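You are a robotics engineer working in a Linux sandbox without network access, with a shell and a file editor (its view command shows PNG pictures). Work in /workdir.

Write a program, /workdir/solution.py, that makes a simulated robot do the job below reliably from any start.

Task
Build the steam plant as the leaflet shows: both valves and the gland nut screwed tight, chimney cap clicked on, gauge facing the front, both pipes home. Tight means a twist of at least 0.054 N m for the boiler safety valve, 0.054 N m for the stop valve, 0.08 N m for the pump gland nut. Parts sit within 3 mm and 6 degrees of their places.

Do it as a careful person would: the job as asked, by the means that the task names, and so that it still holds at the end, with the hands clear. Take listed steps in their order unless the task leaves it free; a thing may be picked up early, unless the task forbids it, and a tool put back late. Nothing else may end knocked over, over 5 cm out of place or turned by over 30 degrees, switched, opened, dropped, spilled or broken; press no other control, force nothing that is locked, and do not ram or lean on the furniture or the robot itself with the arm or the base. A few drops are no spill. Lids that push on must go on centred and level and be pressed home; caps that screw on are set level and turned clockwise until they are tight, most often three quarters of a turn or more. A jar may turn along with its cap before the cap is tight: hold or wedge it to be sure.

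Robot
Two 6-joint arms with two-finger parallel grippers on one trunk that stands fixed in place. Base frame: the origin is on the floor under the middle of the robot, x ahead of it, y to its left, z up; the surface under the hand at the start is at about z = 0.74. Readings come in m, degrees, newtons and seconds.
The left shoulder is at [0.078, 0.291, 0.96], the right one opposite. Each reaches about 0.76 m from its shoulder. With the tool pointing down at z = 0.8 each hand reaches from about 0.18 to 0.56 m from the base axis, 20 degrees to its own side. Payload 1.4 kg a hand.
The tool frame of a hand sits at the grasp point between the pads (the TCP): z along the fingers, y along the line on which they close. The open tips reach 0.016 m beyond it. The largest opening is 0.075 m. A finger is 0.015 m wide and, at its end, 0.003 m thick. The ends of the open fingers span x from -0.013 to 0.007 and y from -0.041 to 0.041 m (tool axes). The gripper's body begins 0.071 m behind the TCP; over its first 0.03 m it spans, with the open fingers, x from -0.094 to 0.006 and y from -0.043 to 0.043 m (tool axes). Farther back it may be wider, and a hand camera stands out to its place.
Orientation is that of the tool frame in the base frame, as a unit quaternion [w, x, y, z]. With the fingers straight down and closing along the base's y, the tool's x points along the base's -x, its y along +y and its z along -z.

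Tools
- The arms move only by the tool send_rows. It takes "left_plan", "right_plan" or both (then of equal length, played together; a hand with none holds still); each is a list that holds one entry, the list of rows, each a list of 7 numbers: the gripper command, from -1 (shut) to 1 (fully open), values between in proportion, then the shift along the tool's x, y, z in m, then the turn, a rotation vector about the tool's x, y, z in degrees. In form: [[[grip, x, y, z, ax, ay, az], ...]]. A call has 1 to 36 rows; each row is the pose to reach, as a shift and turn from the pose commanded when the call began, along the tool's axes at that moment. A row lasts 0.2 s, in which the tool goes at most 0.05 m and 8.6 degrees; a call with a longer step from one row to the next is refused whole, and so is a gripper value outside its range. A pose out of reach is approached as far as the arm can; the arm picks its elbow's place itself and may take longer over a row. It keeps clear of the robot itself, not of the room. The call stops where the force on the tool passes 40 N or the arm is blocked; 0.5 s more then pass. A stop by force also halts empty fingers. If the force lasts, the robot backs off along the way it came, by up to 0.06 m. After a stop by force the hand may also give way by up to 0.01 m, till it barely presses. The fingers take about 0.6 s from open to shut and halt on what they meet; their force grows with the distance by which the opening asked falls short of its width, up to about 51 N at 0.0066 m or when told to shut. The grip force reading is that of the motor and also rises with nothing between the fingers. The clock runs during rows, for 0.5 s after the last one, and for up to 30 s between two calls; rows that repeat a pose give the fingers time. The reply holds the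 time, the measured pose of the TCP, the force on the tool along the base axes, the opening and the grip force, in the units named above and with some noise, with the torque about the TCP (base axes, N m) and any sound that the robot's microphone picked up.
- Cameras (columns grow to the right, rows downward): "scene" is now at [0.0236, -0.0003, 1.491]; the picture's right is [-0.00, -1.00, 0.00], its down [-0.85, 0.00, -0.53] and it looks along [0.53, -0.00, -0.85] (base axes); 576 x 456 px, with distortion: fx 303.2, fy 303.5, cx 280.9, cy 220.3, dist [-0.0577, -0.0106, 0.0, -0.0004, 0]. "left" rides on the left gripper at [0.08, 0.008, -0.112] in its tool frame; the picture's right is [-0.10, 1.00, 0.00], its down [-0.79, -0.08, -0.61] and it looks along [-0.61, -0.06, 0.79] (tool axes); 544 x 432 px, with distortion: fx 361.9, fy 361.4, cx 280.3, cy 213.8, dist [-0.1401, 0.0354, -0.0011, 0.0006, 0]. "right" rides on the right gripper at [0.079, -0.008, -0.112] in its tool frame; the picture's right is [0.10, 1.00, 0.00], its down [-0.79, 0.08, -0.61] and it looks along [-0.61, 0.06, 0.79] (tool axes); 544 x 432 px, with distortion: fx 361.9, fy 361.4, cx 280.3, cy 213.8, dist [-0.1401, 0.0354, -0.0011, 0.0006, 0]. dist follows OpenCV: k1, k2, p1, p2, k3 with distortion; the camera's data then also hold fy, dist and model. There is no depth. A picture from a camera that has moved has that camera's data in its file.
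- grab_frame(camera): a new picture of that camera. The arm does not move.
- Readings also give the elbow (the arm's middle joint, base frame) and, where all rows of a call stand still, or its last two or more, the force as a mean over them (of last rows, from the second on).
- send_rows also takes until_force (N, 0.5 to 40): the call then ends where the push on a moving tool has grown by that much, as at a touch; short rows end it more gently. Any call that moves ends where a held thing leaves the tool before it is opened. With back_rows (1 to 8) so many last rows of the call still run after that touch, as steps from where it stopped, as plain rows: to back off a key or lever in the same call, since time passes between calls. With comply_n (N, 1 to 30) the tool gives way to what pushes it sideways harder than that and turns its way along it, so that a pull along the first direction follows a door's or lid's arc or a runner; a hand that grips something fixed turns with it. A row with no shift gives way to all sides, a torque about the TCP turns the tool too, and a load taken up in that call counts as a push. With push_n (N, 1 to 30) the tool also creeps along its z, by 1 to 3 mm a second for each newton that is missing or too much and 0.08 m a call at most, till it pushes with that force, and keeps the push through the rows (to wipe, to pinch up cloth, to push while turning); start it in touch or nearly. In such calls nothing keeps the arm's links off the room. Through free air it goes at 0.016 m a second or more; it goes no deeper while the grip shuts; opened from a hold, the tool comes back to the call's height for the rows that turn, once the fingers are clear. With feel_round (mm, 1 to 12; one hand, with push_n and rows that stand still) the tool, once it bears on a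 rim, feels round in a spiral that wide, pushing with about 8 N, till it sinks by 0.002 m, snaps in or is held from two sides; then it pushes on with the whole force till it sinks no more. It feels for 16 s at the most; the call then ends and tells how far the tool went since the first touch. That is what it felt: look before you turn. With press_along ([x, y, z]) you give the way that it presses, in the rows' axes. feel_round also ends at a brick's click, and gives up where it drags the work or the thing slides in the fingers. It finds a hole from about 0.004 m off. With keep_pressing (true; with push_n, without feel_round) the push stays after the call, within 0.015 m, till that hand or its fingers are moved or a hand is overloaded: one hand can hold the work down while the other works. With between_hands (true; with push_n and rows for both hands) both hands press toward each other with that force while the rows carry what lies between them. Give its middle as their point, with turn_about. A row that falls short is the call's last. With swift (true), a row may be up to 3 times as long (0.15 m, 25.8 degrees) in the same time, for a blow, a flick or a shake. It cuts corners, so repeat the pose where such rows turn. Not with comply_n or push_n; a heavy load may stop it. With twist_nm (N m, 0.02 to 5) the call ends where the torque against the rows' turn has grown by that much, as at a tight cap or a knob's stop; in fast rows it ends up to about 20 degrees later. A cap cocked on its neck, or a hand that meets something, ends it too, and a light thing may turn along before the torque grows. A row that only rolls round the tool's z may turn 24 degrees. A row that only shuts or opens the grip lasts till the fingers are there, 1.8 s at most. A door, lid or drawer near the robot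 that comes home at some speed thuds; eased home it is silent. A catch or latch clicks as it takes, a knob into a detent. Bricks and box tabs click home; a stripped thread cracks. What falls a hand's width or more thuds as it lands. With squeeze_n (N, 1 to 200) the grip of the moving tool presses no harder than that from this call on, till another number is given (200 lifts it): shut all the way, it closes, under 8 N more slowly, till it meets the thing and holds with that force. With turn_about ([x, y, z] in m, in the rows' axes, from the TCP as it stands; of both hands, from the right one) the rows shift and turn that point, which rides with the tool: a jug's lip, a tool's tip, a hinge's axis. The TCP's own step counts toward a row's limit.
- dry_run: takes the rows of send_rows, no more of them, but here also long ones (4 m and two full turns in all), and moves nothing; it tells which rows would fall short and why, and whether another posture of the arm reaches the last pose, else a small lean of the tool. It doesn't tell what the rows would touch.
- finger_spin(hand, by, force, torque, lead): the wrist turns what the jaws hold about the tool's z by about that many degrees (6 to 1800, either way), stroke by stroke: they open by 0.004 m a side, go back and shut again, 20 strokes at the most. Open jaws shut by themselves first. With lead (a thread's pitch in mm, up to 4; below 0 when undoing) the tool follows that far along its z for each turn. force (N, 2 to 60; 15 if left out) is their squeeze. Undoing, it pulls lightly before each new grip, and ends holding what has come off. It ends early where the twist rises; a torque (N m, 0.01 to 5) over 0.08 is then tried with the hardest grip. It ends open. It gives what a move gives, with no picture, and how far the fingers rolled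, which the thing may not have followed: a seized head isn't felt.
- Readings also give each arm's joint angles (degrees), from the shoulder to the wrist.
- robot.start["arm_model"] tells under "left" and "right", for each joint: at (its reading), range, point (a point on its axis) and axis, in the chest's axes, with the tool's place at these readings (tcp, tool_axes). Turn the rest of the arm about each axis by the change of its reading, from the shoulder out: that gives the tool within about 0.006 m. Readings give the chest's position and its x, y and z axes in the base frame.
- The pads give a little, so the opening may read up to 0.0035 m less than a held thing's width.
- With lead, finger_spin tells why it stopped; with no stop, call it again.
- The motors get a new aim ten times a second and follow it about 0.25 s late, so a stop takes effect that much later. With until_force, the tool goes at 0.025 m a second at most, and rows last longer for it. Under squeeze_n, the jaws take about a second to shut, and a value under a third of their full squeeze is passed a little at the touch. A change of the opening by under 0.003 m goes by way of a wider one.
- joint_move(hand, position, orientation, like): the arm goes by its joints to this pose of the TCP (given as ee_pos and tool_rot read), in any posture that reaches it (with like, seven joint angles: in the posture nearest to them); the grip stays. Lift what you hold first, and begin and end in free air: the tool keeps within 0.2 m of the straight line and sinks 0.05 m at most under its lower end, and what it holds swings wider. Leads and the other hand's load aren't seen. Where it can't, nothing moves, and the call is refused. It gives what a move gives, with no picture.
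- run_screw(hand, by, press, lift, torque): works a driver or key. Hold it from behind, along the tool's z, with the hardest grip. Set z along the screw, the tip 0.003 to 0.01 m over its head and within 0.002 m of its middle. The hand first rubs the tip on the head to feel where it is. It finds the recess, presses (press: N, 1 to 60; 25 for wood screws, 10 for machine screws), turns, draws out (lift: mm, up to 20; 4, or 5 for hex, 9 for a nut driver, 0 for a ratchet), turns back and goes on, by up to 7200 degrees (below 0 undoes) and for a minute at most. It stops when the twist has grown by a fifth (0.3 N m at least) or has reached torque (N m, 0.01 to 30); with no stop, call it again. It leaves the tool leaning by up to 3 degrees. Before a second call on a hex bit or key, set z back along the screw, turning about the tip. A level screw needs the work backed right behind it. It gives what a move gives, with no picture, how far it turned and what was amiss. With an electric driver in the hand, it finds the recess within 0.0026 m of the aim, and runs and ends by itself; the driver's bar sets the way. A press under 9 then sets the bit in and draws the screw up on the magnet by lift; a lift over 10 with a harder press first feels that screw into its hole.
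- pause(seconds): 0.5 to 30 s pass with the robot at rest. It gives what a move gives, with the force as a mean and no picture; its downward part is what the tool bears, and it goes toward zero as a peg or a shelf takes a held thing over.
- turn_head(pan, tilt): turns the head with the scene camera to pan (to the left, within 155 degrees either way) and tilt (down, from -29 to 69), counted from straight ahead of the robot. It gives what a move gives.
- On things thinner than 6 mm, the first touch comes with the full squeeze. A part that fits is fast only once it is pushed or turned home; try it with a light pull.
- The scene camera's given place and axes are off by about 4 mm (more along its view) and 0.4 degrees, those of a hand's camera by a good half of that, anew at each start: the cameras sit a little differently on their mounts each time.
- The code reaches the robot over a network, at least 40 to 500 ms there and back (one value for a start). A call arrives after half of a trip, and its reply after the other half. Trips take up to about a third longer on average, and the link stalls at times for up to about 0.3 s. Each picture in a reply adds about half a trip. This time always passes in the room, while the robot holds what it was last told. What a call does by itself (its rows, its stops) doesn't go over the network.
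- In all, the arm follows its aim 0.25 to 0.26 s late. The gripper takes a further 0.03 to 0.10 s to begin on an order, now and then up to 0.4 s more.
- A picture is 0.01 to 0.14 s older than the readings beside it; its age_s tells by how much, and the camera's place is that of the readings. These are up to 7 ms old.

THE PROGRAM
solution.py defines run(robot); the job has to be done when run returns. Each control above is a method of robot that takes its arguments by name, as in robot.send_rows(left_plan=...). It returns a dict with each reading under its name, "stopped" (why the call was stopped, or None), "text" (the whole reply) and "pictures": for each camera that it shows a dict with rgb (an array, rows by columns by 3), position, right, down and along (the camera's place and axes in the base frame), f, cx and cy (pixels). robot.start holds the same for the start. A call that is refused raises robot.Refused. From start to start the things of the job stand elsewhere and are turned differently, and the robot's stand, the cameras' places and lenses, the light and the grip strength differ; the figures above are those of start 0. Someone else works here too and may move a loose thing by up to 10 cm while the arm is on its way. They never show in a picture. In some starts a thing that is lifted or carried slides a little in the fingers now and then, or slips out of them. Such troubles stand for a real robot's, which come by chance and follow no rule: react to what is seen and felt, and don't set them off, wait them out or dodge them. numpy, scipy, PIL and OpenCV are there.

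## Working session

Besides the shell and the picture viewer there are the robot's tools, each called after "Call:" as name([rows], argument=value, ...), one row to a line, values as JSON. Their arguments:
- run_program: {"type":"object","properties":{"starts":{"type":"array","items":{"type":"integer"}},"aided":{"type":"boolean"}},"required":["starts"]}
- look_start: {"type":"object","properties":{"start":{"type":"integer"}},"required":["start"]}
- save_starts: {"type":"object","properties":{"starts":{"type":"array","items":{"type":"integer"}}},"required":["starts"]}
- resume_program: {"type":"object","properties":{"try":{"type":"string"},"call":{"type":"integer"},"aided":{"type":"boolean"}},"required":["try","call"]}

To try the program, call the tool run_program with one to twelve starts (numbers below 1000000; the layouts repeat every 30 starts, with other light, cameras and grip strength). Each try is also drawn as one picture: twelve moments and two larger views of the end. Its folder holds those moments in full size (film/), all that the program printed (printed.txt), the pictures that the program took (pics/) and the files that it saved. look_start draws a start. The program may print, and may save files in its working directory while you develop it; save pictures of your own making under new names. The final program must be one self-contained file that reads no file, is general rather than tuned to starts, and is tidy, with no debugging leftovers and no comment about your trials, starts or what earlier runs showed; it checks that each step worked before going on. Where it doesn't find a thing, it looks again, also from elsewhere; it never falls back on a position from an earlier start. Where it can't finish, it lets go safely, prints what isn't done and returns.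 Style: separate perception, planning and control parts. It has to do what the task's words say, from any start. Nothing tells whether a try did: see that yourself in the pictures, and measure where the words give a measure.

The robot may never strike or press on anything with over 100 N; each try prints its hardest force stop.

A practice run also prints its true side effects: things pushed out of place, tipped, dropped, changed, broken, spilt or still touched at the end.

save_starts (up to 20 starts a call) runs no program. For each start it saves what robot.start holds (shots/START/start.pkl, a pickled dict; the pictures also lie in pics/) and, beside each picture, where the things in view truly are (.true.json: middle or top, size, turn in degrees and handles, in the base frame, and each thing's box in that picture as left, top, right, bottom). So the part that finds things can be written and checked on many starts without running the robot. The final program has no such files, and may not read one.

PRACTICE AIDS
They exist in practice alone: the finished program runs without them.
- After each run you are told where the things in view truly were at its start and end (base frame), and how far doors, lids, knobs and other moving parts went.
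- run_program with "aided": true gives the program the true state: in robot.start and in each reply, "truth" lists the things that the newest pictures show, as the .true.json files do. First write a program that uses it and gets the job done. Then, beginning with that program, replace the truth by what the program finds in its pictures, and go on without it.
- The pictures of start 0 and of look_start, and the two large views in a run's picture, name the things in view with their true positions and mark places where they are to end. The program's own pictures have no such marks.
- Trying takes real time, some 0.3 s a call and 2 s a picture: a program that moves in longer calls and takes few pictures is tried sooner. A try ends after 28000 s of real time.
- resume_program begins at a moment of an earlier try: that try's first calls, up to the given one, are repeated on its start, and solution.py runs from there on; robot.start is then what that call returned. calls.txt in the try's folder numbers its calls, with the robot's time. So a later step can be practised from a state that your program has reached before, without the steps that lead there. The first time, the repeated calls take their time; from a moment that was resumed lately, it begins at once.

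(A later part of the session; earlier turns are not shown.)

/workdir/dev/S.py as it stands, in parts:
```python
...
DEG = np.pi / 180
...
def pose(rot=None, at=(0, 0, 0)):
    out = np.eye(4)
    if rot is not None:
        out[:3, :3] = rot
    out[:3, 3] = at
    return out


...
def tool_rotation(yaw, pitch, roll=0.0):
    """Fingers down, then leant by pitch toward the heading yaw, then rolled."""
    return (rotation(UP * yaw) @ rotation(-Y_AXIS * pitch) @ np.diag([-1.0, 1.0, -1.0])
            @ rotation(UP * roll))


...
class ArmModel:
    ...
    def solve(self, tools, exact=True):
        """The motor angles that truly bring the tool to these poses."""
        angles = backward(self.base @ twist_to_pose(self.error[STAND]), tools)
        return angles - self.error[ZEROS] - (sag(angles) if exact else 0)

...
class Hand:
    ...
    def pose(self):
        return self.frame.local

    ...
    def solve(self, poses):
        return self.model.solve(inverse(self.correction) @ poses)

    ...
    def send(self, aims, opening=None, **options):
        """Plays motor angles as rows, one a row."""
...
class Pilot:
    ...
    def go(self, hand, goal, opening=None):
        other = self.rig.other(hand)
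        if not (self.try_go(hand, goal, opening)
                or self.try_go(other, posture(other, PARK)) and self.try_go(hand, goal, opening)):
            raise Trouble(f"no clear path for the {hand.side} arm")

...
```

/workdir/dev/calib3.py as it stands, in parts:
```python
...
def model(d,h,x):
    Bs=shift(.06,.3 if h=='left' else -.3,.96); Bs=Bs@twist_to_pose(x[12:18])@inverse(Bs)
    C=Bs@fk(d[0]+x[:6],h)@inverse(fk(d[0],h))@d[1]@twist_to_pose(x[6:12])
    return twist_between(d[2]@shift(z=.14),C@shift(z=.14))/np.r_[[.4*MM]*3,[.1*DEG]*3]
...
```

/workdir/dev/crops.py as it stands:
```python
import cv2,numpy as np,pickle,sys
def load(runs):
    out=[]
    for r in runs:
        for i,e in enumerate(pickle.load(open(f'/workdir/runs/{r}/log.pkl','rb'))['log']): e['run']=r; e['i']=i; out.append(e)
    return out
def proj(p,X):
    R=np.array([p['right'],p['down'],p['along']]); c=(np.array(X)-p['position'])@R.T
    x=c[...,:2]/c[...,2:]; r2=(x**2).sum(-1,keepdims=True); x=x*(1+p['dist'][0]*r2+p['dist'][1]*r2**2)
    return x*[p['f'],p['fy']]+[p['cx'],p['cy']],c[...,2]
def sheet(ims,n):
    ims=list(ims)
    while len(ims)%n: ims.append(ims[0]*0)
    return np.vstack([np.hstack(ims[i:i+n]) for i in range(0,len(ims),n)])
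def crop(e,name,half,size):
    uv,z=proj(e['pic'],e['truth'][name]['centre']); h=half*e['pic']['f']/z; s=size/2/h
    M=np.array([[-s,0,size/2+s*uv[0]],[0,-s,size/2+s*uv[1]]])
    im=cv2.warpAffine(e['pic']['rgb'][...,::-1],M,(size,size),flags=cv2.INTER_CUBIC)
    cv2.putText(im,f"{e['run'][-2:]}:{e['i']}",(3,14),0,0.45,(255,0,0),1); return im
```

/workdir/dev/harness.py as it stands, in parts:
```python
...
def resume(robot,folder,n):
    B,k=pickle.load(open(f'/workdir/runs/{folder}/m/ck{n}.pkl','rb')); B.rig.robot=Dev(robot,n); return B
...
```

```bash
cd /workdir/runs/012_start9; sed -n '/CHECKPOINT/,$p' log.txt | cut -c1-200 | sed 's/  */ /g' | head -150; ls m
```

```text
[38] CHECKPOINT {'at': 'survey'}
[38] === LEG burner left final pick 1@-105 put 0@-5 width 34
[39] 17 l gap 45.2 F[-6. 5. -1.] lead[-0. 0.3 -0. 0. -0.1 0.2] tcp-part[ 1.4 1.9 91.9] 
[40] look l tool moved [-0.2 0.2 0.2] 
[40] sight burner q 0.92 moved [ 0.1 0.2 -0.2]
[41] 3 l gap 45.2 F[ 1. -1. 1.] lead[-0.2 0.5 0. 0. 0.1 0.4] tcp-part[ 1.4 0.5 32.9] 
[42] look l tool moved [-0.5 0.5 -0.5] 
[42] sight burner q 0.90 moved [-0. -0. -0.1]
[43] 2 l gap 45.2 F[-3. 3. -0.] lead[-0.3 0.5 -0.5 0.1 0.1 0.1] tcp-part[-1.6 2. 20. ] 
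[44] 2 l gap 45.2 F[ 2. -0. 0.] lead[-0.2 0.3 -0.4 0.2 0. -0.1] tcp-part[ 0.1 -0.6 18.4] 
[45] 2 l gap 45.2 F[-0. -0. 0.] lead[-0.2 0.6 -0. 0. -0. -0.2] tcp-part[ 1.2 -1.4 11.8] 
[46] 2 l gap 45.2 F[ 0. -2. 0.] lead[-0.1 0.8 -0.5 0.3 -0.1 -0.3] tcp-part[-0.7 0.5 -0.5] 
[47] 1 l gap 33.0 F[-3. 3. 1.] lead[-0.1 0.4 0.2 -0.3 -0. -0. ] tcp-part[-1. 0.4 -0.9] 
[48] 3 l gap 33.0 F[-1. 2. -1.] lead[-0.1 -1. -0.4 0.2 -0. -0. ] off[-101.8 -210.4 -0.7] rot[0.6 0.9 0.1] 
[49] 13 l gap 32.8 F[ 0. -1. -0.] lead[-0.1 0.3 -0.5 0.2 -0.2 0. ] off[-0.3 1.6 22.2] rot[ 0.2 -0.1 0.1] 
[50] look l tool moved [ 0.3 -1.1 -0.2] 
[50] measure burner q 0.85 in hand [ 0.3 0.4 -1.2] [-0.2 2.9 -0.1] base [0. 0. 0. 0. 0. 0.] l gap 32.8 F[ 0. -1. -0.] lead[-0.1 0.2 -0.3 0.1 -0.1 0. ] off[-1.2 1.3 23. ] rot[0.9 2.5 0. ]
[51] 2 l gap 32.8 F[ 2. 0. -0.] lead[-0. -0.8 -0.3 -0. -0.1 0.2] off[-3.8 0.9 8.8] rot[ 0.4 1.1 -0.2] 
[52] 2 l gap 32.8 F[ 3. -0. -1.] lead[-0. -0.8 -0.1 0.1 -0.1 0.1] off[ 1.6 -0.3 12. ] rot[-0.1 -0.3 0.2] 
[53] 2 l gap 32.8 F[-2. 2. -2.] lead[ 0. -0.5 -0.4 0.3 -0.1 -0.1] off[ 0.5 -0.6 11.8] rot[-0.1 -0.3 0.1] 
[54] 2 l gap 32.8 F[-3. 1. -0.] lead[ 0.2 -0.2 -0.8 0.7 -0.2 -0.2] off[-0.1 -1.2 11.3] rot[-0.1 -0.3 -0. ] 
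[55] 2 l gap 32.8 F[-1. 0. -2.] lead[ 0.1 0. -0.5 0.3 -0.1 -0.2] off[ 1.1 0.5 13.7] rot[-0. -0.2 0.1] 
[56] 2 l gap 32.8 F[ 0. 0. -1.] lead[-0. 0.2 -0.5 0.4 -0.2 -0.2] off[ 1.4 0.2 12.1] rot[-0.1 -0.3 0.1] 
[57] look l tool moved [-0.6 0.3 -0. ] 
[57] measure burner q 0.84 in hand [-0. 0. 0.] [ 0.2 -0.1 -0. ] base [0. 0. 0. 0. 0. 0.] l gap 32.8 F[ 0. 0. -1.] lead[-0. 0.2 -0.5 0.4 -0.2 -0.2] off[ 0.8 0.5 12. ] rot[-0.2 -0.3 0.1]
[58] 2 l gap 32.8 F[-0. 1. -0.] lead[-0.1 0.3 -0.7 0.4 0. -0.2] off[-1. 0.6 9.6] rot[-0.1 0.2 0. ] 
[59] 2 l gap 32.8 F[-2. 0. -0.] lead[-0.1 0.1 -0.4 0.2 0.2 -0.1] off[-0.1 -0. 8.4] rot[-0.1 0.2 -0. ] 
[60] 2 l gap 32.8 F[-2. 0. -1.] lead[ 0. -0.1 -0.2 0.1 0.1 -0.2] off[-0.1 -1.4 5.6] rot[ 0.1 0. -0.1] 
[61] 2 l gap 32.8 F[ 0. -1. -0.] lead[-0.1 0.1 -0.1 -0.2 0.1 -0.2] off[ 0.4 -0.6 5.5] rot[ 0.1 -0. -0. ] 
[62] 2 l gap 32.8 F[-3. 0. 1.] lead[-0.1 0.4 -0.4 0.1 0.2 -0.2] off[ 0.6 -1.1 2.8] rot[-0.1 -0.3 -0.1] 
[63] 2 l gap 32.8 F[-1. 0. 2.] lead[ 0. 0.4 -0.3 -0.2 0.2 -0.2] off[-0.1 -1.3 1.4] rot[-0.1 -0.1 -0.1] 
[64] look l tool moved [ 0.3 1.3 -0.1] 
[64] measure burner q 0.86 in hand [-0.1 -0. 0.2] [-0.1 -0.2 -0. ] base [0. 0. 0. 0. 0. 0.] l gap 32.8 F[-1. 0. 2.] lead[ 0. 0.4 -0.3 -0.2 0.2 -0.2] off[ 0.5 -0. 1. ] rot[-0.1 -0.3 0.1]
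[64] press 3
[65] 3 l gap 32.8 F[-1. 0. 2.] lead[-0.1 1. 0.2 -0.6 0.1 -0.2] off[ 0.5 -0.1 1.1] rot[ 0.1 -0.1 0. ] 
[65] press 6
[66] 3 l gap 32.8 F[ 1. -0. 7.] lead[-0.1 1.9 0.5 -1.2 0.2 0.1] off[0.5 0.2 0.7] rot[ 0.1 -0.1 -0.3] 
[66] press 10
[67] 3 l gap 32.8 F[ 0. 0. 10.] lead[-0.1 3. 1. -2. 0.3 -0. ] off[ 0.3 0.2 -0.1] rot[ 0.2 -0.1 -0.2] 
[67] press 15
[68] 3 l gap 32.8 F[-1. 1. 15.] lead[-0.1 4.3 1.7 -3. 0.4 -0.2] off[ 0. 0.4 -0.8] rot[ 0.2 -0. -0.1] 
[69] look l tool moved [ 0.4 -0.4 1.7] 
[69] measure burner q 0.86 in hand [0.1 0. 0. ] [ 0. -0.7 -0. ] base [0. 0. 0. 0. 0. 0.] l gap 32.8 F[-1. 1. 15.] lead[-0.1 4.3 1.7 -3. 0.4 -0.2] off[ 0.7 -0.1 0.8] rot[-0.1 -0.8 -0.1]
[70] 2 l gap 32.8 F[ 0. -0. 2.] lead[-0.1 0.2 -0. -0. 0.2 0.1] off[1.3 0.1 2.5] rot[-0.3 -0.9 -0.1] 
[71] look l tool moved [-0.6 -0.2 -1.6] 
[71] measure burner q 0.86 in hand [-0. 0. 0.] [ 0.1 -0.1 -0. ] base [0. 0. 0. 0. 0. 0.] l gap 32.8 F[ 0. -0. 2.] lead[-0.1 0.2 -0. -0. 0.2 0.1] off[ 0.7 -0.1 0.9] rot[-0.3 -0.8 -0.1]
[71] pull 3
[72] 3 l gap 32.8 F[-1. 1. -1.] lead[-0. -0.1 -0.8 0.6 -0.1 0.2] off[0.7 0.1 4.5] rot[-0.1 -0.4 -0.1] 
[72] pull 6
[73] 3 l gap 32.8 F[ 1. -0. -2.] lead[ 0. -1. 0. 0.2 -0.2 0.2] off[ 2.6 -1. 9.6] rot[-0.2 -0.5 -0.2] 
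[74] look l tool moved [-0.1 0.2 0.1] 
[74] measure burner q 0.86 in hand [ 0.2 -0. -0.3] [ 0. 0.2 -0. ] base [0. 0. 0. 0. 0. 0.] l gap 32.8 F[ 1. -0. -2.] lead[ 0. -1. 0. 0.2 -0.2 0.2] off[ 2.3 -0.7 9.9] rot[-0.1 -0.2 -0.1]
[75] 3 l gap 32.8 F[-1. 0. 0.] lead[-0.2 0.3 -0.1 -0.3 0.2 0.1] off[0.8 0. 3.3] rot[-0.1 -0.1 -0.1] 
[76] 3 l gap 32.8 F[-0. -0. 10.] lead[-0.1 2.9 1.1 -2.2 0.4 -0. ] off[-0. 0.2 0.1] rot[ 0.2 0. -0.2] 
[77] 2 l gap 32.8 F[ 1. -1. 2.] lead[-0.1 0.2 -0.1 0. 0.1 -0. ] off[0.3 0.4 1.1] rot[ 0. -0. -0.1] 
[78] 1 l gap 45.7 F[ 2. -1. 0.] lead[-0.1 0.2 -0.4 0.3 0.2 0. ] tcp-part[-0.5 0.4 -2.6] 
[79] 3 l gap 45.7 F[ 0. 1. -2.] lead[-0.1 -0.2 -0.8 0.6 0.2 0. ] tcp-part[-4.2 0.7 22.3] 
[80] look l tool moved [-0.2 0.3 -1.3] 
[80] truth {'name': 'gas burner', 'centre': [0.47, 0.165, 0.766], 'size': [0.034, 0.034, 0.018], 'yaw': 180.0, 'tilt': 0, 'foot_top_z': [0.757, 0.775]}
[80] CHECKPOINT {'at': 'burner'}
[80] === LEG firebox left final pick 0@115 put 0@-5 width 56
[81] 9 l gap 68.9 F[2. 0. 1.] lead[ 0.4 0.1 -0.3 0.3 -0.2 -0.4] tcp-part[ 0.1 -1.8 89. ] 
[82] look l tool moved [-0.9 0. -0.1] 
[82] sight firebox q 0.75 moved [-0.2 0.1 0.3]
[83] 3 l gap 68.9 F[ 2. 0. -0.] lead[ 0.2 0.7 -0.1 0. -0.2 -0.2] tcp-part[ 1.2 0.9 32.9] 
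[84] look l tool moved [ 0.2 -0.3 0.4] 
[84] sight firebox q 0.70 moved [-0. -0.1 -0.1]
[85] 2 l gap 68.9 F[-0. -1. 1.] lead[-0.2 0.3 0.2 -0.2 0.1 0. ] tcp-part[-0.1 0.8 21.3] 
[86] 2 l gap 68.9 F[-0. 0. 1.] lead[-0.3 0.3 0.2 -0.1 0.3 0.3] tcp-part[0.7 0.1 8. ] 
[87] 2 l gap 68.9 F[ 0. 0. -0.] lead[-0.4 0.3 0. -0.1 0.5 0.6] tcp-part[-1. 0.3 -0.3] 
[88] 2 l gap 68.9 F[-1. 0. 1.] lead[-0.2 0.2 -0.1 0.1 0.2 0.1] tcp-part[-0.6 -0.6 -0.9] 
[89] 1 l gap 56.3 F[-0. -0. 1.] lead[-0.3 -0. 0.1 -0.1 0.3 0.2] tcp-part[-0.9 -0.2 -1.1] 
[90] 3 l gap 56.3 F[-0. -0. -4.] lead[-0.4 -0.7 -0.6 0.8 0.3 0.3] off[-183. 195.1 8.5] rot[ -0.3 0.5 -31.1] 
[91] 21 r gap 75.0 F[ 1. -1. 1.] lead[ 0.1 0.3 0.2 -0. 0.3 -0.1] 
[92] 14 l gap 56.3 F[-6. 2. -2.] lead[-0.2 0.2 -1.3 0.8 -0.2 0.1] off[-2.7 2.9 17.8] rot[0.3 0.3 0.1] 
[93] look l tool moved [2.3 0.9 0.9] 
[94] look r tool moved [-0.3 -0.6 0.9] 
[94] measure firebox q 0.74 in hand [-0.6 -0.5 0. ] [-0.3 0.2 0.3] base [0. 0. 0. 0. 0. 0.] l gap 56.3 F[-6. 2. -2.] lead[-0.1 0.1 -0.9 0.6 -0.1 0.1] off[ 0.3 3.6 18.5] rot[ 0.4 0.3 -0.1]
[95] 2 l gap 56.3 F[ 3. 1. -2.] lead[-0.2 -0.5 0.4 -0.3 -0.1 0.2] off[ 1.8 0.1 16.1] rot[ 0.1 0.2 -0. ] 
[96] 2 l gap 56.3 F[-1. -0. -1.] lead[-0.2 -0.9 0.3 -0. -0.2 0.1] off[-0.5 0.4 8.6] rot[0.1 0.2 0.1] 
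[97] 2 l gap 56.3 F[ 5. -2. -3.] lead[-0.4 -1.1 0.2 0.1 -0.1 0. ] off[0.3 1. 9.1] rot[-0.1 0.1 0.2] 
[98] 2 l gap 56.3 F[ 2. 1. -2.] lead[-0.3 -1.3 0.2 0.2 -0. 0. ] off[-0.8 -0.6 9.1] rot[ 0. 0.2 -0.1] 
[99] 2 l gap 56.3 F[ 1. 1. -2.] lead[-0.2 -1.4 0.2 0.2 0. 0.1] off[-0.7 -0.5 9.6] rot[ 0. 0.1 -0.2] 
[100] 2 l gap 56.3 F[ 2. -1. -3.] lead[-0.1 -1.2 0.1 0.3 0.1 0.1] off[ 0.6 -0.6 11.9] rot[-0.1 -0.2 -0. ] 
[101] look l tool moved [-1.9 0.1 -0.9] 
[102] look r tool moved [ 0.1 -0.1 -0.1] 
[102] measure firebox q 0.72 in hand [-0. 0. 0.] [ 0. -0.1 0. ] base [0. 0. 0. 0. 0. 0.] l gap 56.3 F[ 2. -1. -3.] lead[-0.1 -1.2 0.1 0.3 0.1 0.1] off[-1.4 -0.3 10.8] rot[ 0. -0. -0.1]
[103] 2 l gap 56.3 F[-6. 2. -2.] lead[-0.1 -0.9 -0.2 0.2 0.1 0.1] off[-1.1 0.4 11.2] rot[ 0. 0. -0.] 
[104] 2 l gap 56.3 F[-2. 0. -3.] lead[-0.1 -0.5 -0. 0. 0.1 0.2] off[ 1.5 -0.5 12.7] rot[-0.1 -0.4 -0. ] 
[105] 2 l gap 56.3 F[-1. 1. -2.] lead[-0.1 -0.2 -0.1 0.3 -0. 0.2] off[ 1.7 -0.4 10.6] rot[-0. -0.5 -0.1] 
[106] 2 l gap 56.3 F[-6. 2. -2.] lead[ 0.1 -0.6 0.1 0. -0.2 0.2] off[-1.1 -0.1 7.3] rot[ 0.3 0.3 -0.2] 
[107] 2 l gap 56.3 F[ 0. 0. -2.] lead[-0.1 -0.8 -0.1 0.4 -0.1 0.1] off[-0.5 1. 6.5] rot[-0. 0.2 0.2] 
[108] 2 l gap 56.3 F[-2. 2. -2.] lead[ 0. -0.9 -0.3 0.4 -0.2 -0.1] off[-0.5 -0.4 5.6] rot[0.1 0. 0.1] 
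[109] 2 l gap 56.3 F[ 0. -0. -2.] lead[-0.1 -0.6 -0.1 0.2 -0.2 0. ] off[0.1 0.5 5.4] rot[ 0.1 -0.1 0.1] 
[110] 2 l gap 56.3 F[-0. 0. -2.] lead[-0.1 -0.3 -0.1 -0. -0.2 0. ] off[0.6 0.1 4.4] rot[ 0.1 -0.3 0.1] 
[111] 2 l gap 56.3 F[-2. 0. -2.] lead[-0.1 -0.2 -0.2 -0. -0.2 0. ] off[0.3 0. 3.1] rot[ 0. -0.3 0. ] 
[112] look l tool moved [-0.1 -0.4 0.5] 
[113] look r tool moved [ 0.2 0.1 -0.2] 
[113] measure firebox q 0.70 in hand [ 0.1 -0. -0.1] [-0.1 -0. -0.1] base [0. 0. 0. 0. 0. 0.] l gap 56.3 F[-2. 0. -2.] lead[-0.1 -0.2 -0.2 -0. -0.2 0. ] off[ 0.2 -0.3 3.5] rot[ 0.1 -0.3 0. ]
[113] press 3
[114] 3 l gap 56.3 F[-1. 0. 1.] lead[-0. 0.3 -0. -0.2 0.1 -0. ] off[-0. 0.6 0.4] rot[ 0.2 -0.2 0.1] 
[114] press 6
[115] 3 l gap 56.3 F[-4. 1. 3.] lead[-0. 1.1 0.4 -0.9 0.4 -0. ] off[0.1 0.7 0. ] rot[ 0.4 -0.2 0. ] 
[115] press 10
[116] 3 l gap 56.3 F[ 0. -0. 8.] lead[-0.1 2.2 0.9 -1.8 1. -0.1] off[ 0.4 1.6 -0.5] rot[ 0.3 -0.2 0.2] 
[116] press 15
[117] 3 l gap 56.3 F[ 1. 0. 12.] lead[-0. 3.7 1.6 -2.9 1.6 -0.1] off[ 0.1 1.3 -0.9] rot[ 0.5 -0.2 0.1] 
[118] look l tool moved [-0.4 -1.2 1.6] 
[119] look r tool moved [-0.3 -0.1 0.3] 
[119] measure firebox q 0.72 in hand [-0.1 -0. 0. ] [0.1 0.3 0. ] base [0. 0. 0. 0. 0. 0.] l gap 56.3 F[ 1. 0. 12.] lead[-0. 3.7 1.6 -2.9 1.6 -0.1] off[-0.4 -0.1 0.6] rot[ 0.1 0.1 -0. ]
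[120] 2 l gap 56.3 F[-2. 1. -0.] lead[-0.1 0.1 0.1 -0.3 0.3 0. ] off[-0.6 -0.5 2. ] rot[-0.2 0.2 0. ] 
[121] look l tool moved [ 0.2 0.4 -1.3] 
[122] look r tool moved [ 0.1 0.1 -0.1] 
[122] measure firebox q 0.71 in hand [-0. -0. 0.1] [ 0.1 -0. 0. ] base [0. 0. 0. 0. 0. 0.] l gap 56.3 F[-2. 1. -0.] lead[-0.1 0.1 0.1 -0.3 0.3 0. ] off[-0.3 -0.1 0.6] rot[-0.1 0.1 -0.1]
[122] pull 3
[123] 3 l gap 56.3 F[-2. 0. -3.] lead[ 0. -0.8 0. 0. -0.2 0.1] off[-0.5 -0.6 2.5] rot[-0.1 0.2 -0.1] 
[123] pull 6
[124] 3 l gap 56.3 F[ 3. -1. -3.] lead[-0. -1.5 -0.1 0.4 -0.6 0.1] off[ 0.4 -0.9 5.5] rot[-0.3 0.1 -0. ] 
[125] look l tool moved [-0. 0.4 -0.4] 
[126] look r tool moved [0.1 0.1 0. ] 
[126] measure firebox q 0.69 in hand [ 0. 0. -0.] [-0.2 -0. -0. ] base [0. 0. 0. 0. 0. 0.] l gap 56.3 F[ 3. -1. -3.] lead[-0. -1.5 -0.1 0.4 -0.6 0.1] off[ 0.3 -0.4 4.9] rot[ 0. 0.1 -0.1]
[127] 3 l gap 56.3 F[ 1. -0. -2.] lead[ 0. -0.7 0.2 -0. -0.2 0.2] off[ 0.5 -0.8 2.4] rot[ 0. -0.1 -0.2] 
[128] 3 l gap 56.3 F[ 1. -0. 8.] lead[-0.1 1.8 1.6 -2.3 1.1 0.1] off[ 0.1 1.5 -0.8] rot[ 0.4 0.1 -0.1] 
[129] 2 l gap 56.3 F[-2. 0. -1.] lead[-0. 0. 0.1 -0.1 0.2 0.1] off[ 0.1 1. -0. ] rot[ 0.2 0.2 -0.1] 
[130] 1 l gap 68.3 F[-1. 0. -0.] lead[-0. -0.1 0.7 -0.4 0.2 0.1] tcp-part[ 0.9 -1.1 0.3] 
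[131] 3 l gap 68.3 F[ 0. 0. -0.] lead[-0. -0.7 0.4 -0.1 0.3 0.1] tcp-part[-1.5 -0.7 24.9] 
[132] look r tool moved [ 0.2 -0. -0.3] 
[132] truth {'name': 'firebox', 'centre': [0.47, 0.165, 0.783], 'size': [0.057, 0.086, 0.052], 'yaw': -90.0, 'tilt': 0, 'foot_top_z': [0.757, 0.809]}
[132] CHECKPOINT {'at': 'firebox'}
[132] === LEG boiler left final pick 10@-2 put 10@-0 width 56
[133] 7 l gap 68.3 F[-3. 0. -1.] lead[-0. -0.4 0.2 -0.1 -0. -0.1] tcp-part[-15.4 0.6 86.8] 
[134] look l tool moved [-0.2 -0.4 0.3] 
[134] sight boiler q 0.72 moved [-0.5 0.1 0.1]
[135] 3 l gap 68.3 F[ 2. -0. 1.] lead[-0. 0.5 0.1 -0.1 0.1 -0. ] tcp-part[-3.9 0. 35. ] 
[136] look l tool moved [-0.2 0.7 -0.2] 
[136] sight boiler q 0.70 moved [ 0.1 -0.1 -0. ]
[137] 2 l gap 68.3 F[ 1. -0. 2.] lead[-0.2 0.7 -0.1 -0. 0.1 -0.1] tcp-part[-4.6 1.2 21.9] 
[138] 2 l gap 68.3 F[-1. 1. 1.] lead[-0.2 0.2 0. -0.2 0.1 0. ] tcp-part[-4.3 0. 17.3] 
[139] 2 l gap 68.3 F[0. 1. 1.] lead[-0.2 0.4 0.5 -0.5 0.2 0. ] tcp-part[ 0.6 0.4 11. ] 
[140] 2 l gap 68.3 F[ 0. -1. 0.] lead[-0.3 0.7 -0. 0. 0.3 0.1] tcp-part[-0.4 0.3 -0.5] 
[141] 1 l gap 54.4 F[-2. 0. 1.] lead[-0.1 0.5 0.1 -0.1 0.1 -0.1] tcp-part[-0.4 -0.6 -1. ] 
[142] 3 l gap 54.4 F[-3. -0. -5.] lead[-0.2 -1. -0.8 0.1 0.1 -0. ] off[ 0.9 162.5 -46.7] rot[ 0.2 2.4 -1.6] 
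[143] 7 r gap 75.0 F[-0. 0. 2.] lead[ 0.3 0.3 0. -0.1 -0.4 0.4] 
[144] 12 l gap 54.4 F[-0. 1. -4.] lead[-0.1 -0.6 -1.1 0.4 0.4 0.2] off[-6. 1.6 12.1] rot[ 0.1 1.4 -0.1] 
[145] look l tool moved [-0. 0.6 -0.3] 
[146] look r tool moved [ 0.7 -0.7 0.1] 
[146] measure boiler q 0.70 in hand [ 0.3 0.4 -0.8] [ 0. -0.1 -0.1] base [ 0. -0.1 -0.2 0.4 0.6 -0. ] l gap 54.4 F[-0. 1. -4.] lead[-0.1 -0.4 -0.8 0.3 0.3 0.1] off[-6.9 2.2 12.7] rot[ 0.7 0
[147] 2 l gap 54.4 F[-2. 1. -5.] lead[ 0. -0.8 -0.5 -0.3 -0.1 0.1] off[-2.2 1.4 13.4] rot[ 0.6 0.6 -0. ] 
[148] 2 l gap 54.4 F[-2. 0. -5.] lead[ 0. -1.2 -0.1 -0.4 -0.1 0.2] off[ 1.6 -0.3 10.4] rot[ 0. -0.1 -0.1] 
[149] 2 l gap 54.4 F[ 2. -1. -4.] lead[ 0. -1.5 0.2 -0.5 -0.1 0.2] off[ 0.3 -0.1 9.4] rot[0. 0.1 0. ] 
boiler.jpg
burner.jpg
ck132.pkl
ck181.pkl
ck38.pkl
ck80.pkl
firebox.jpg
```

View /workdir/runs/012_start9/m/boiler.jpg

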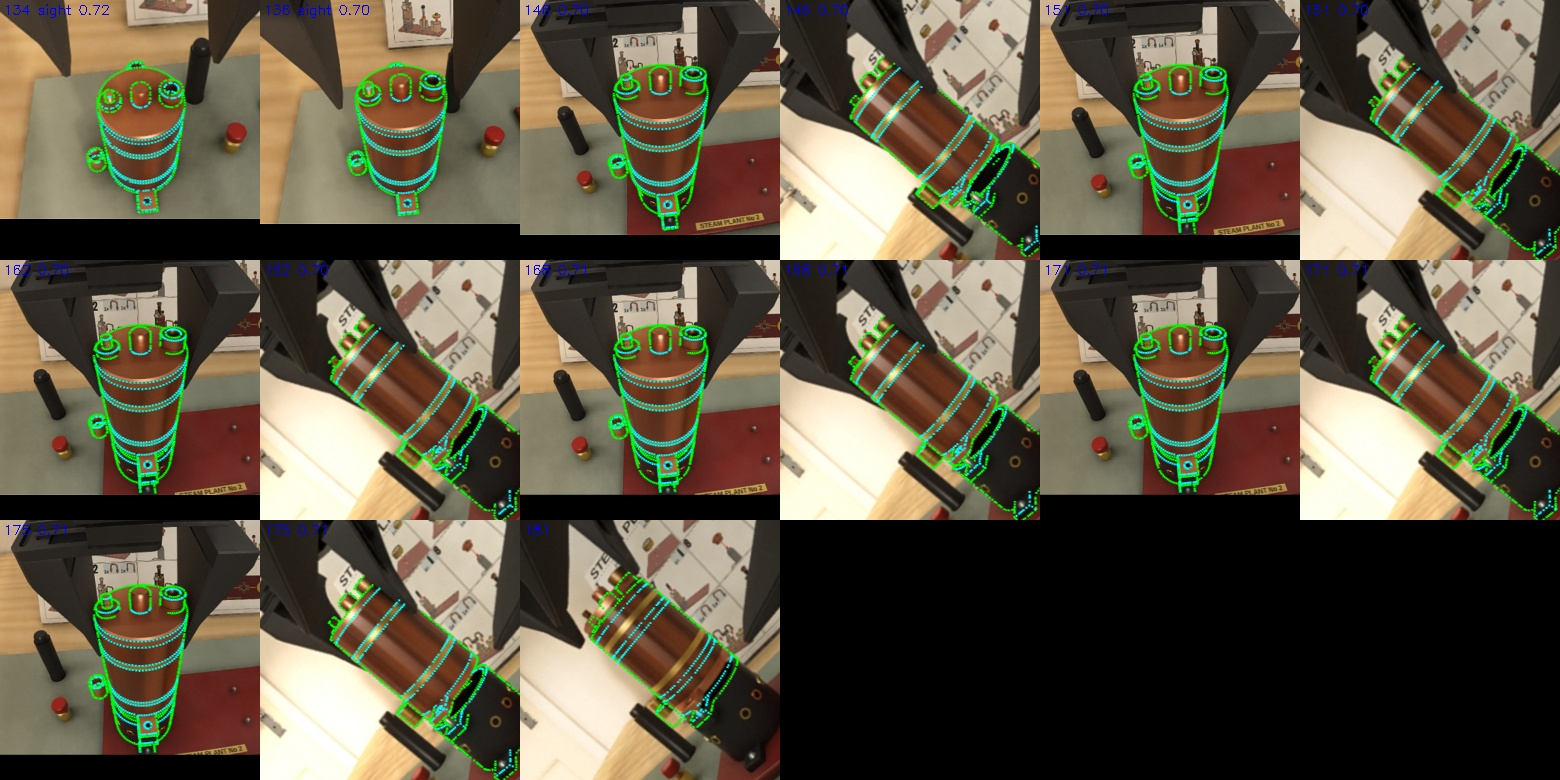

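```bash
cd /workdir/runs/012_start9; sed -n '/^\[150\]/,$p' log.txt | grep -v "look" | cut -c1-230 | sed 's/  */ /g' | head -40
```

```text
[151] measure boiler q 0.70 in hand [-0. -0. 0.1] [ 0. -0.1 0.1] base [ 0.2 0.2 0.4 -0.3 -0.6 0.3] l gap 54.4 F[ 2. -1. -4.] lead[ 0. -1.5 0.2 -0.5 -0.1 0.2] off[ 0.1 -0.7 8. ] rot[-0.6 0.5 -0.6]
[152] 2 l gap 54.4 F[ 2. -1. -5.] lead[-0.1 -1.9 0.4 -0.6 0.3 0.4] off[-0.9 0. 6.8] rot[-0.2 0.5 -0.2] 
[153] 2 l gap 54.4 F[ 1. 0. -4.] lead[-0.2 -1.6 -0.2 -0.4 0.5 0.3] off[-0.9 0.3 8.4] rot[-0.2 0. 0.2] 
[154] 2 l gap 54.4 F[-5. -0. -6.] lead[-0.3 -1.3 -0.7 0.1 0.1 0.1] off[1.1 1.7 9.1] rot[ 0.3 -0.5 0.3] 
[155] 2 l gap 54.4 F[-2. 2. -5.] lead[-0.1 -1. -0.6 -0.3 -0.4 -0.2] off[-0.6 0.5 11.5] rot[ 0.4 -0.1 0.3] 
[156] 2 l gap 54.4 F[-1. 1. -4.] lead[ 0. -0.7 -0.4 -0.3 -0.3 -0.1] off[ 1.1 -1.9 11.1] rot[-0.2 -0.4 -0.2] 
[157] 2 l gap 54.4 F[ 1. -0. -3.] lead[ 0.1 -0.7 -0.1 -0.4 -0.3 -0.1] off[ 1.6 -0.6 7.6] rot[-0. -0.3 -0.1] 
[158] 2 l gap 54.4 F[-2. -0. -2.] lead[-0.1 -0.6 0.3 -0.9 -0.3 -0.1] off[1.8 0.4 7. ] rot[-0. -0.2 0.1] 
[159] 2 l gap 54.4 F[0. 0. 0.] lead[ 0. -0.5 0.8 -1.5 -0.3 -0.1] off[ 1.6 -0.1 7. ] rot[-0. -0.3 -0. ] 
[160] 2 l gap 54.4 F[2. 1. 2.] lead[-0. -0.4 1. -1.8 -0.3 -0.1] off[1.7 0.1 6.9] rot[-0. -0.3 0. ] 
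[162] measure boiler q 0.70 in hand [ 0. 0. -0.1] [0. 0.1 0. ] base [-0. 0.1 0.2 -0.2 -0.1 0. ] l gap 54.4 F[2. 1. 2.] lead[-0. -0.4 1. -1.8 -0.3 -0.1] off[ 2.1 -0.2 8.2] rot[-0.3 -0.2 0.1]
[162] press 3
[163] 3 l gap 54.4 F[ 3. -1. 4.] lead[-0.1 0.9 0.7 -1.1 0.1 -0. ] off[ 1.8 -0.1 8.2] rot[-0.4 -0.6 -0. ] 
[163] press 6
[164] 3 l gap 54.4 F[-1. 0. 4.] lead[-0.1 1.7 1.2 -1. 0.3 -0. ] off[ 2.5 -0.3 7.6] rot[-0.4 -0.6 -0. ] 
[164] press 10
[165] 3 l gap 54.4 F[ 1. -0. 9.] lead[-0.1 2.9 1.8 -0.9 0.4 -0.1] off[ 2.5 -0.2 7.3] rot[-0.3 -0.7 -0.1] 
[165] press 15
[166] 3 l gap 54.4 F[-1. 0. 12.] lead[ 0. 4.3 2.7 -1. 0.6 -0.1] off[ 2.1 -0.3 6.4] rot[-0.2 -0.6 -0.1] 
[168] measure boiler q 0.71 in hand [ 0. 0. -0.1] [ 0. 0.9 -0.1] base [ 0. -0. 0.1 -0.1 -0. 0.1] l gap 54.4 F[-1. 0. 12.] lead[ 0. 4.3 2.7 -1. 0.6 -0.1] off[ 2. -0.3 8. ] rot[-0.4 0.1 0. ]
[169] 2 l gap 54.4 F[-1. 0. -1.] lead[-0. 0.2 0.1 -0. 0.2 0. ] off[ 2.5 -1. 9.5] rot[-0.6 -0. 0. ] 
[171] measure boiler q 0.71 in hand [-0. 0. 0.] [0. 0. 0.] base [ 0. 0. 0. -0. -0. 0.] l gap 54.4 F[-1. 0. -1.] lead[-0. 0.2 0.1 -0. 0.2 0. ] off[ 2. -0.2 8. ] rot[-0.5 0.2 -0. ]
[171] pull 3
[172] 3 l gap 54.4 F[ 3. -0. 0.] lead[-0.2 -0.3 0.5 -1. 0.3 0.3] off[ 2. -0.6 8.6] rot[-0.5 -0.4 -0.1] 
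[172] pull 6
[173] 3 l gap 54.4 F[ 2. -1. -3.] lead[-0.2 -1. -0.3 -0.9 0.2 0.3] off[ 2.2 -0.9 9.1] rot[-0.6 -0.5 -0.1] 
[175] measure boiler q 0.71 in hand [ 0. -0. -0.] [0. 0. 0.] base [ 0. 0. 0.1 -0.1 -0.1 0.1] l gap 54.4 F[ 2. -1. -3.] lead[-0.2 -1. -0.3 -0.9 0.2 0.3] off[ 2.1 -0.2 8.3] rot[-0.7 -0.3 -0.1]
[176] 3 l gap 54.4 F[1. 0. 1.] lead[-0.2 -0.2 0.6 -1.4 0.3 0.2] off[ 1.9 -0.3 8. ] rot[-0.5 -0.3 -0.2] 
[177] 3 l gap 54.4 F[ 2. -0. 10.] lead[-0.2 2.6 2.2 -1.1 0.6 0.1] off[2.1 0.2 6.4] rot[-0.4 -0.3 -0.2] 
[178] 2 l gap 54.4 F[ 0. -0. -0.] lead[-0.1 0.1 0. 0. 0.1 0. ] off[2.7 0.7 7.4] rot[-0.5 -0.4 -0.1] 
[179] 1 l gap 68.3 F[-0. -0. 0.] lead[-0.1 0.1 0.1 -0. 0.1 0. ] tcp-part[ 0.1 -0.1 -1.3] 
[180] 3 l gap 68.3 F[ 0. -0. -0.] lead[-0.3 0.2 -0.3 0.3 0.1 0.1] tcp-part[-5.8 0.8 27.2] 
[181] truth {'name': 'upright boiler', 'centre': [0.472, 0.174, 0.859], 'size': [0.072, 0.086, 0.1], 'yaw': 90.0, 'tilt': 0, 'foot_top_z': [0.809, 0.909]}
[181] CHECKPOINT {'at': 'boiler'}
```

```bash
cd /workdir; cat > solution.py <<'E'
import sys; sys.path.insert(0,'/workdir/dev')
from harness import *
@guarded
def run(robot):
    B=resume(robot,'012_start9',38); h=B.rig.hands[0]; out=[]
    B.pilot.go(h,h.model.solve(pose(tool_rotation(-15*DEG,25*DEG),(.5,.16,.93))))
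    def step(d,rows,tag):
        h.send(np.linspace(h.aim,h.aim+d*DEG,rows+1)[1:] if rows>0 else [h.aim+d*DEG]*-rows); out.append((tag,h.aim/DEG,h.angles/DEG,h.force))
    s=np.array([1,1,-1,1,1,1.])
    for sign,n in ((1,22),(-1,26),(1,16)):
        for i in range(n): step(sign*s*.1,-2,0)
    for i in range(4): step(s*0,-2,0)
    for rows in (1,4,10):
        for sign in (1,1,1,-1,-1,-1,1,1,-1,-1): step(sign*s*1.5,rows,rows)
    pickle.dump(out,open('out.pkl','wb'))
E
```

```text
(no output)
```

Call:
resume_program(try="012_start9", call=38)

```text
start 9: the program ran to its end; ended at 188 s after 99 calls; force stops 0; side effects: none; picture: runs/013_start9/film.png
truly, at the start (base frame, m): gas burner middle [0.373, -0.049, 0.758], turned -176.0 degrees; firebox middle [0.291, 0.359, 0.775], turned -121.0 degrees; upright boiler middle [0.482, 0.337, 0.799], turned 88.0 degrees; tall chimney middle [0.54, 0.27, 0.786], turned -95.0 degrees; small boiler gauge middle [0.335, 0.135, 0.779], turned -90.0 degrees; feed pump middle [0.379, -0.414, 0.776], turned -129.0 degrees; pump ram middle [0.291, -0.006, 0.755], turned -52.0 degrees; copper feed tank middle [0.419, -0.211, 0.78], turned 3.0 degrees; water strainer middle [0.408, -0.339, 0.762], turned 23.0 degrees; feed tank lid middle [0.266, -0.226, 0.758], turned 49.0 degrees; wide copper pipe middle [0.335, 0.055, 0.782], turned -90.0 degrees; narrow copper pipe middle [0.335, -0.04, 0.776], turned -90.0 degrees; boiler safety valve middle [0.405, 0.27, 0.767], turned -90.0 degrees; stop valve middle [0.482, 0.251, 0.763], turned 37.0 degrees; copper chimney cap middle [0.335, 0.2, 0.757], turned -90.0 degrees; pump gland nut middle [0.346, -0.121, 0.757], turned 129.0 degrees
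truly, at the end (base frame, m): gas burner middle [0.373, -0.049, 0.758], turned -176.0 degrees; firebox middle [0.291, 0.359, 0.775], turned -121.0 degrees; upright boiler middle [0.482, 0.337, 0.799], turned 88.0 degrees; tall chimney middle [0.54, 0.27, 0.786], turned -95.0 degrees; small boiler gauge middle [0.335, 0.135, 0.779], turned -90.0 degrees; feed pump middle [0.379, -0.414, 0.776], turned -129.0 degrees; pump ram middle [0.291, -0.006, 0.755], turned -52.0 degrees; copper feed tank middle [0.419, -0.211, 0.78], turned 3.0 degrees; water strainer middle [0.408, -0.339, 0.762], turned 23.0 degrees; feed tank lid middle [0.266, -0.226, 0.758], turned 49.0 degrees; wide copper pipe middle [0.335, 0.055, 0.782], turned -90.0 degrees; narrow copper pipe middle [0.335, -0.04, 0.776], turned -90.0 degrees; boiler safety valve middle [0.405, 0.27, 0.767], turned -90.0 degrees; stop valve middle [0.482, 0.251, 0.763], turned 37.0 degrees; copper chimney cap middle [0.335, 0.2, 0.757], turned -90.0 degrees; pump gland nut middle [0.346, -0.121, 0.757], turned 129.0 degrees
calls 137 pics 0 sim 188s real 52s waiting 52s cpu 1s
```

```bash
cd /workdir; cat > dev/plot.py <<'E'
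import numpy as np,cv2
def plot(series,w=500,h=230,title=''):
    im=np.full((h,w,3),255,np.uint8); lo=min(np.min(s) for s in series); hi=max(np.max(s) for s in series)+1e-9
    for s,c in zip(series,[(0,0,0),(0,0,255),(255,0,0),(0,150,0)]):
        p=np.int32(np.c_[np.linspace(5,w-5,len(s)),h-8-(np.array(s)-lo)/(hi-lo)*(h-26)]); cv2.polylines(im,[p],False,c,1,cv2.LINE_AA)
        for q in p: cv2.circle(im,tuple(map(int,q)),2,c,-1)
    cv2.putText(im,f'{title} {lo:.2f}..{hi:.2f}',(3,12),0,.45,(0,0,0),1); return im
E
cd dev; python3 - <<'E'
from viz import *; from plot import plot; import pickle
o=pickle.load(open('../runs/013_start9/out.pkl','rb')); A=np.array([x[1] for x in o]); Q=np.array([x[2] for x in o]); F=np.array([x[3] for x in o])
ims=[plot([A[:68,j],Q[:68,j]],title=f'j{j+1}') for j in range(6)]+[plot([np.zeros(30),np.sign(np.diff(A[67:,j]))*.3,(A-Q)[68:,j]],title=f'lag j{j+1}') for j in range(6)]
cv2.imwrite('/tmp/a.png',sheet(ims,3))
E
```

```text
(no output)
```

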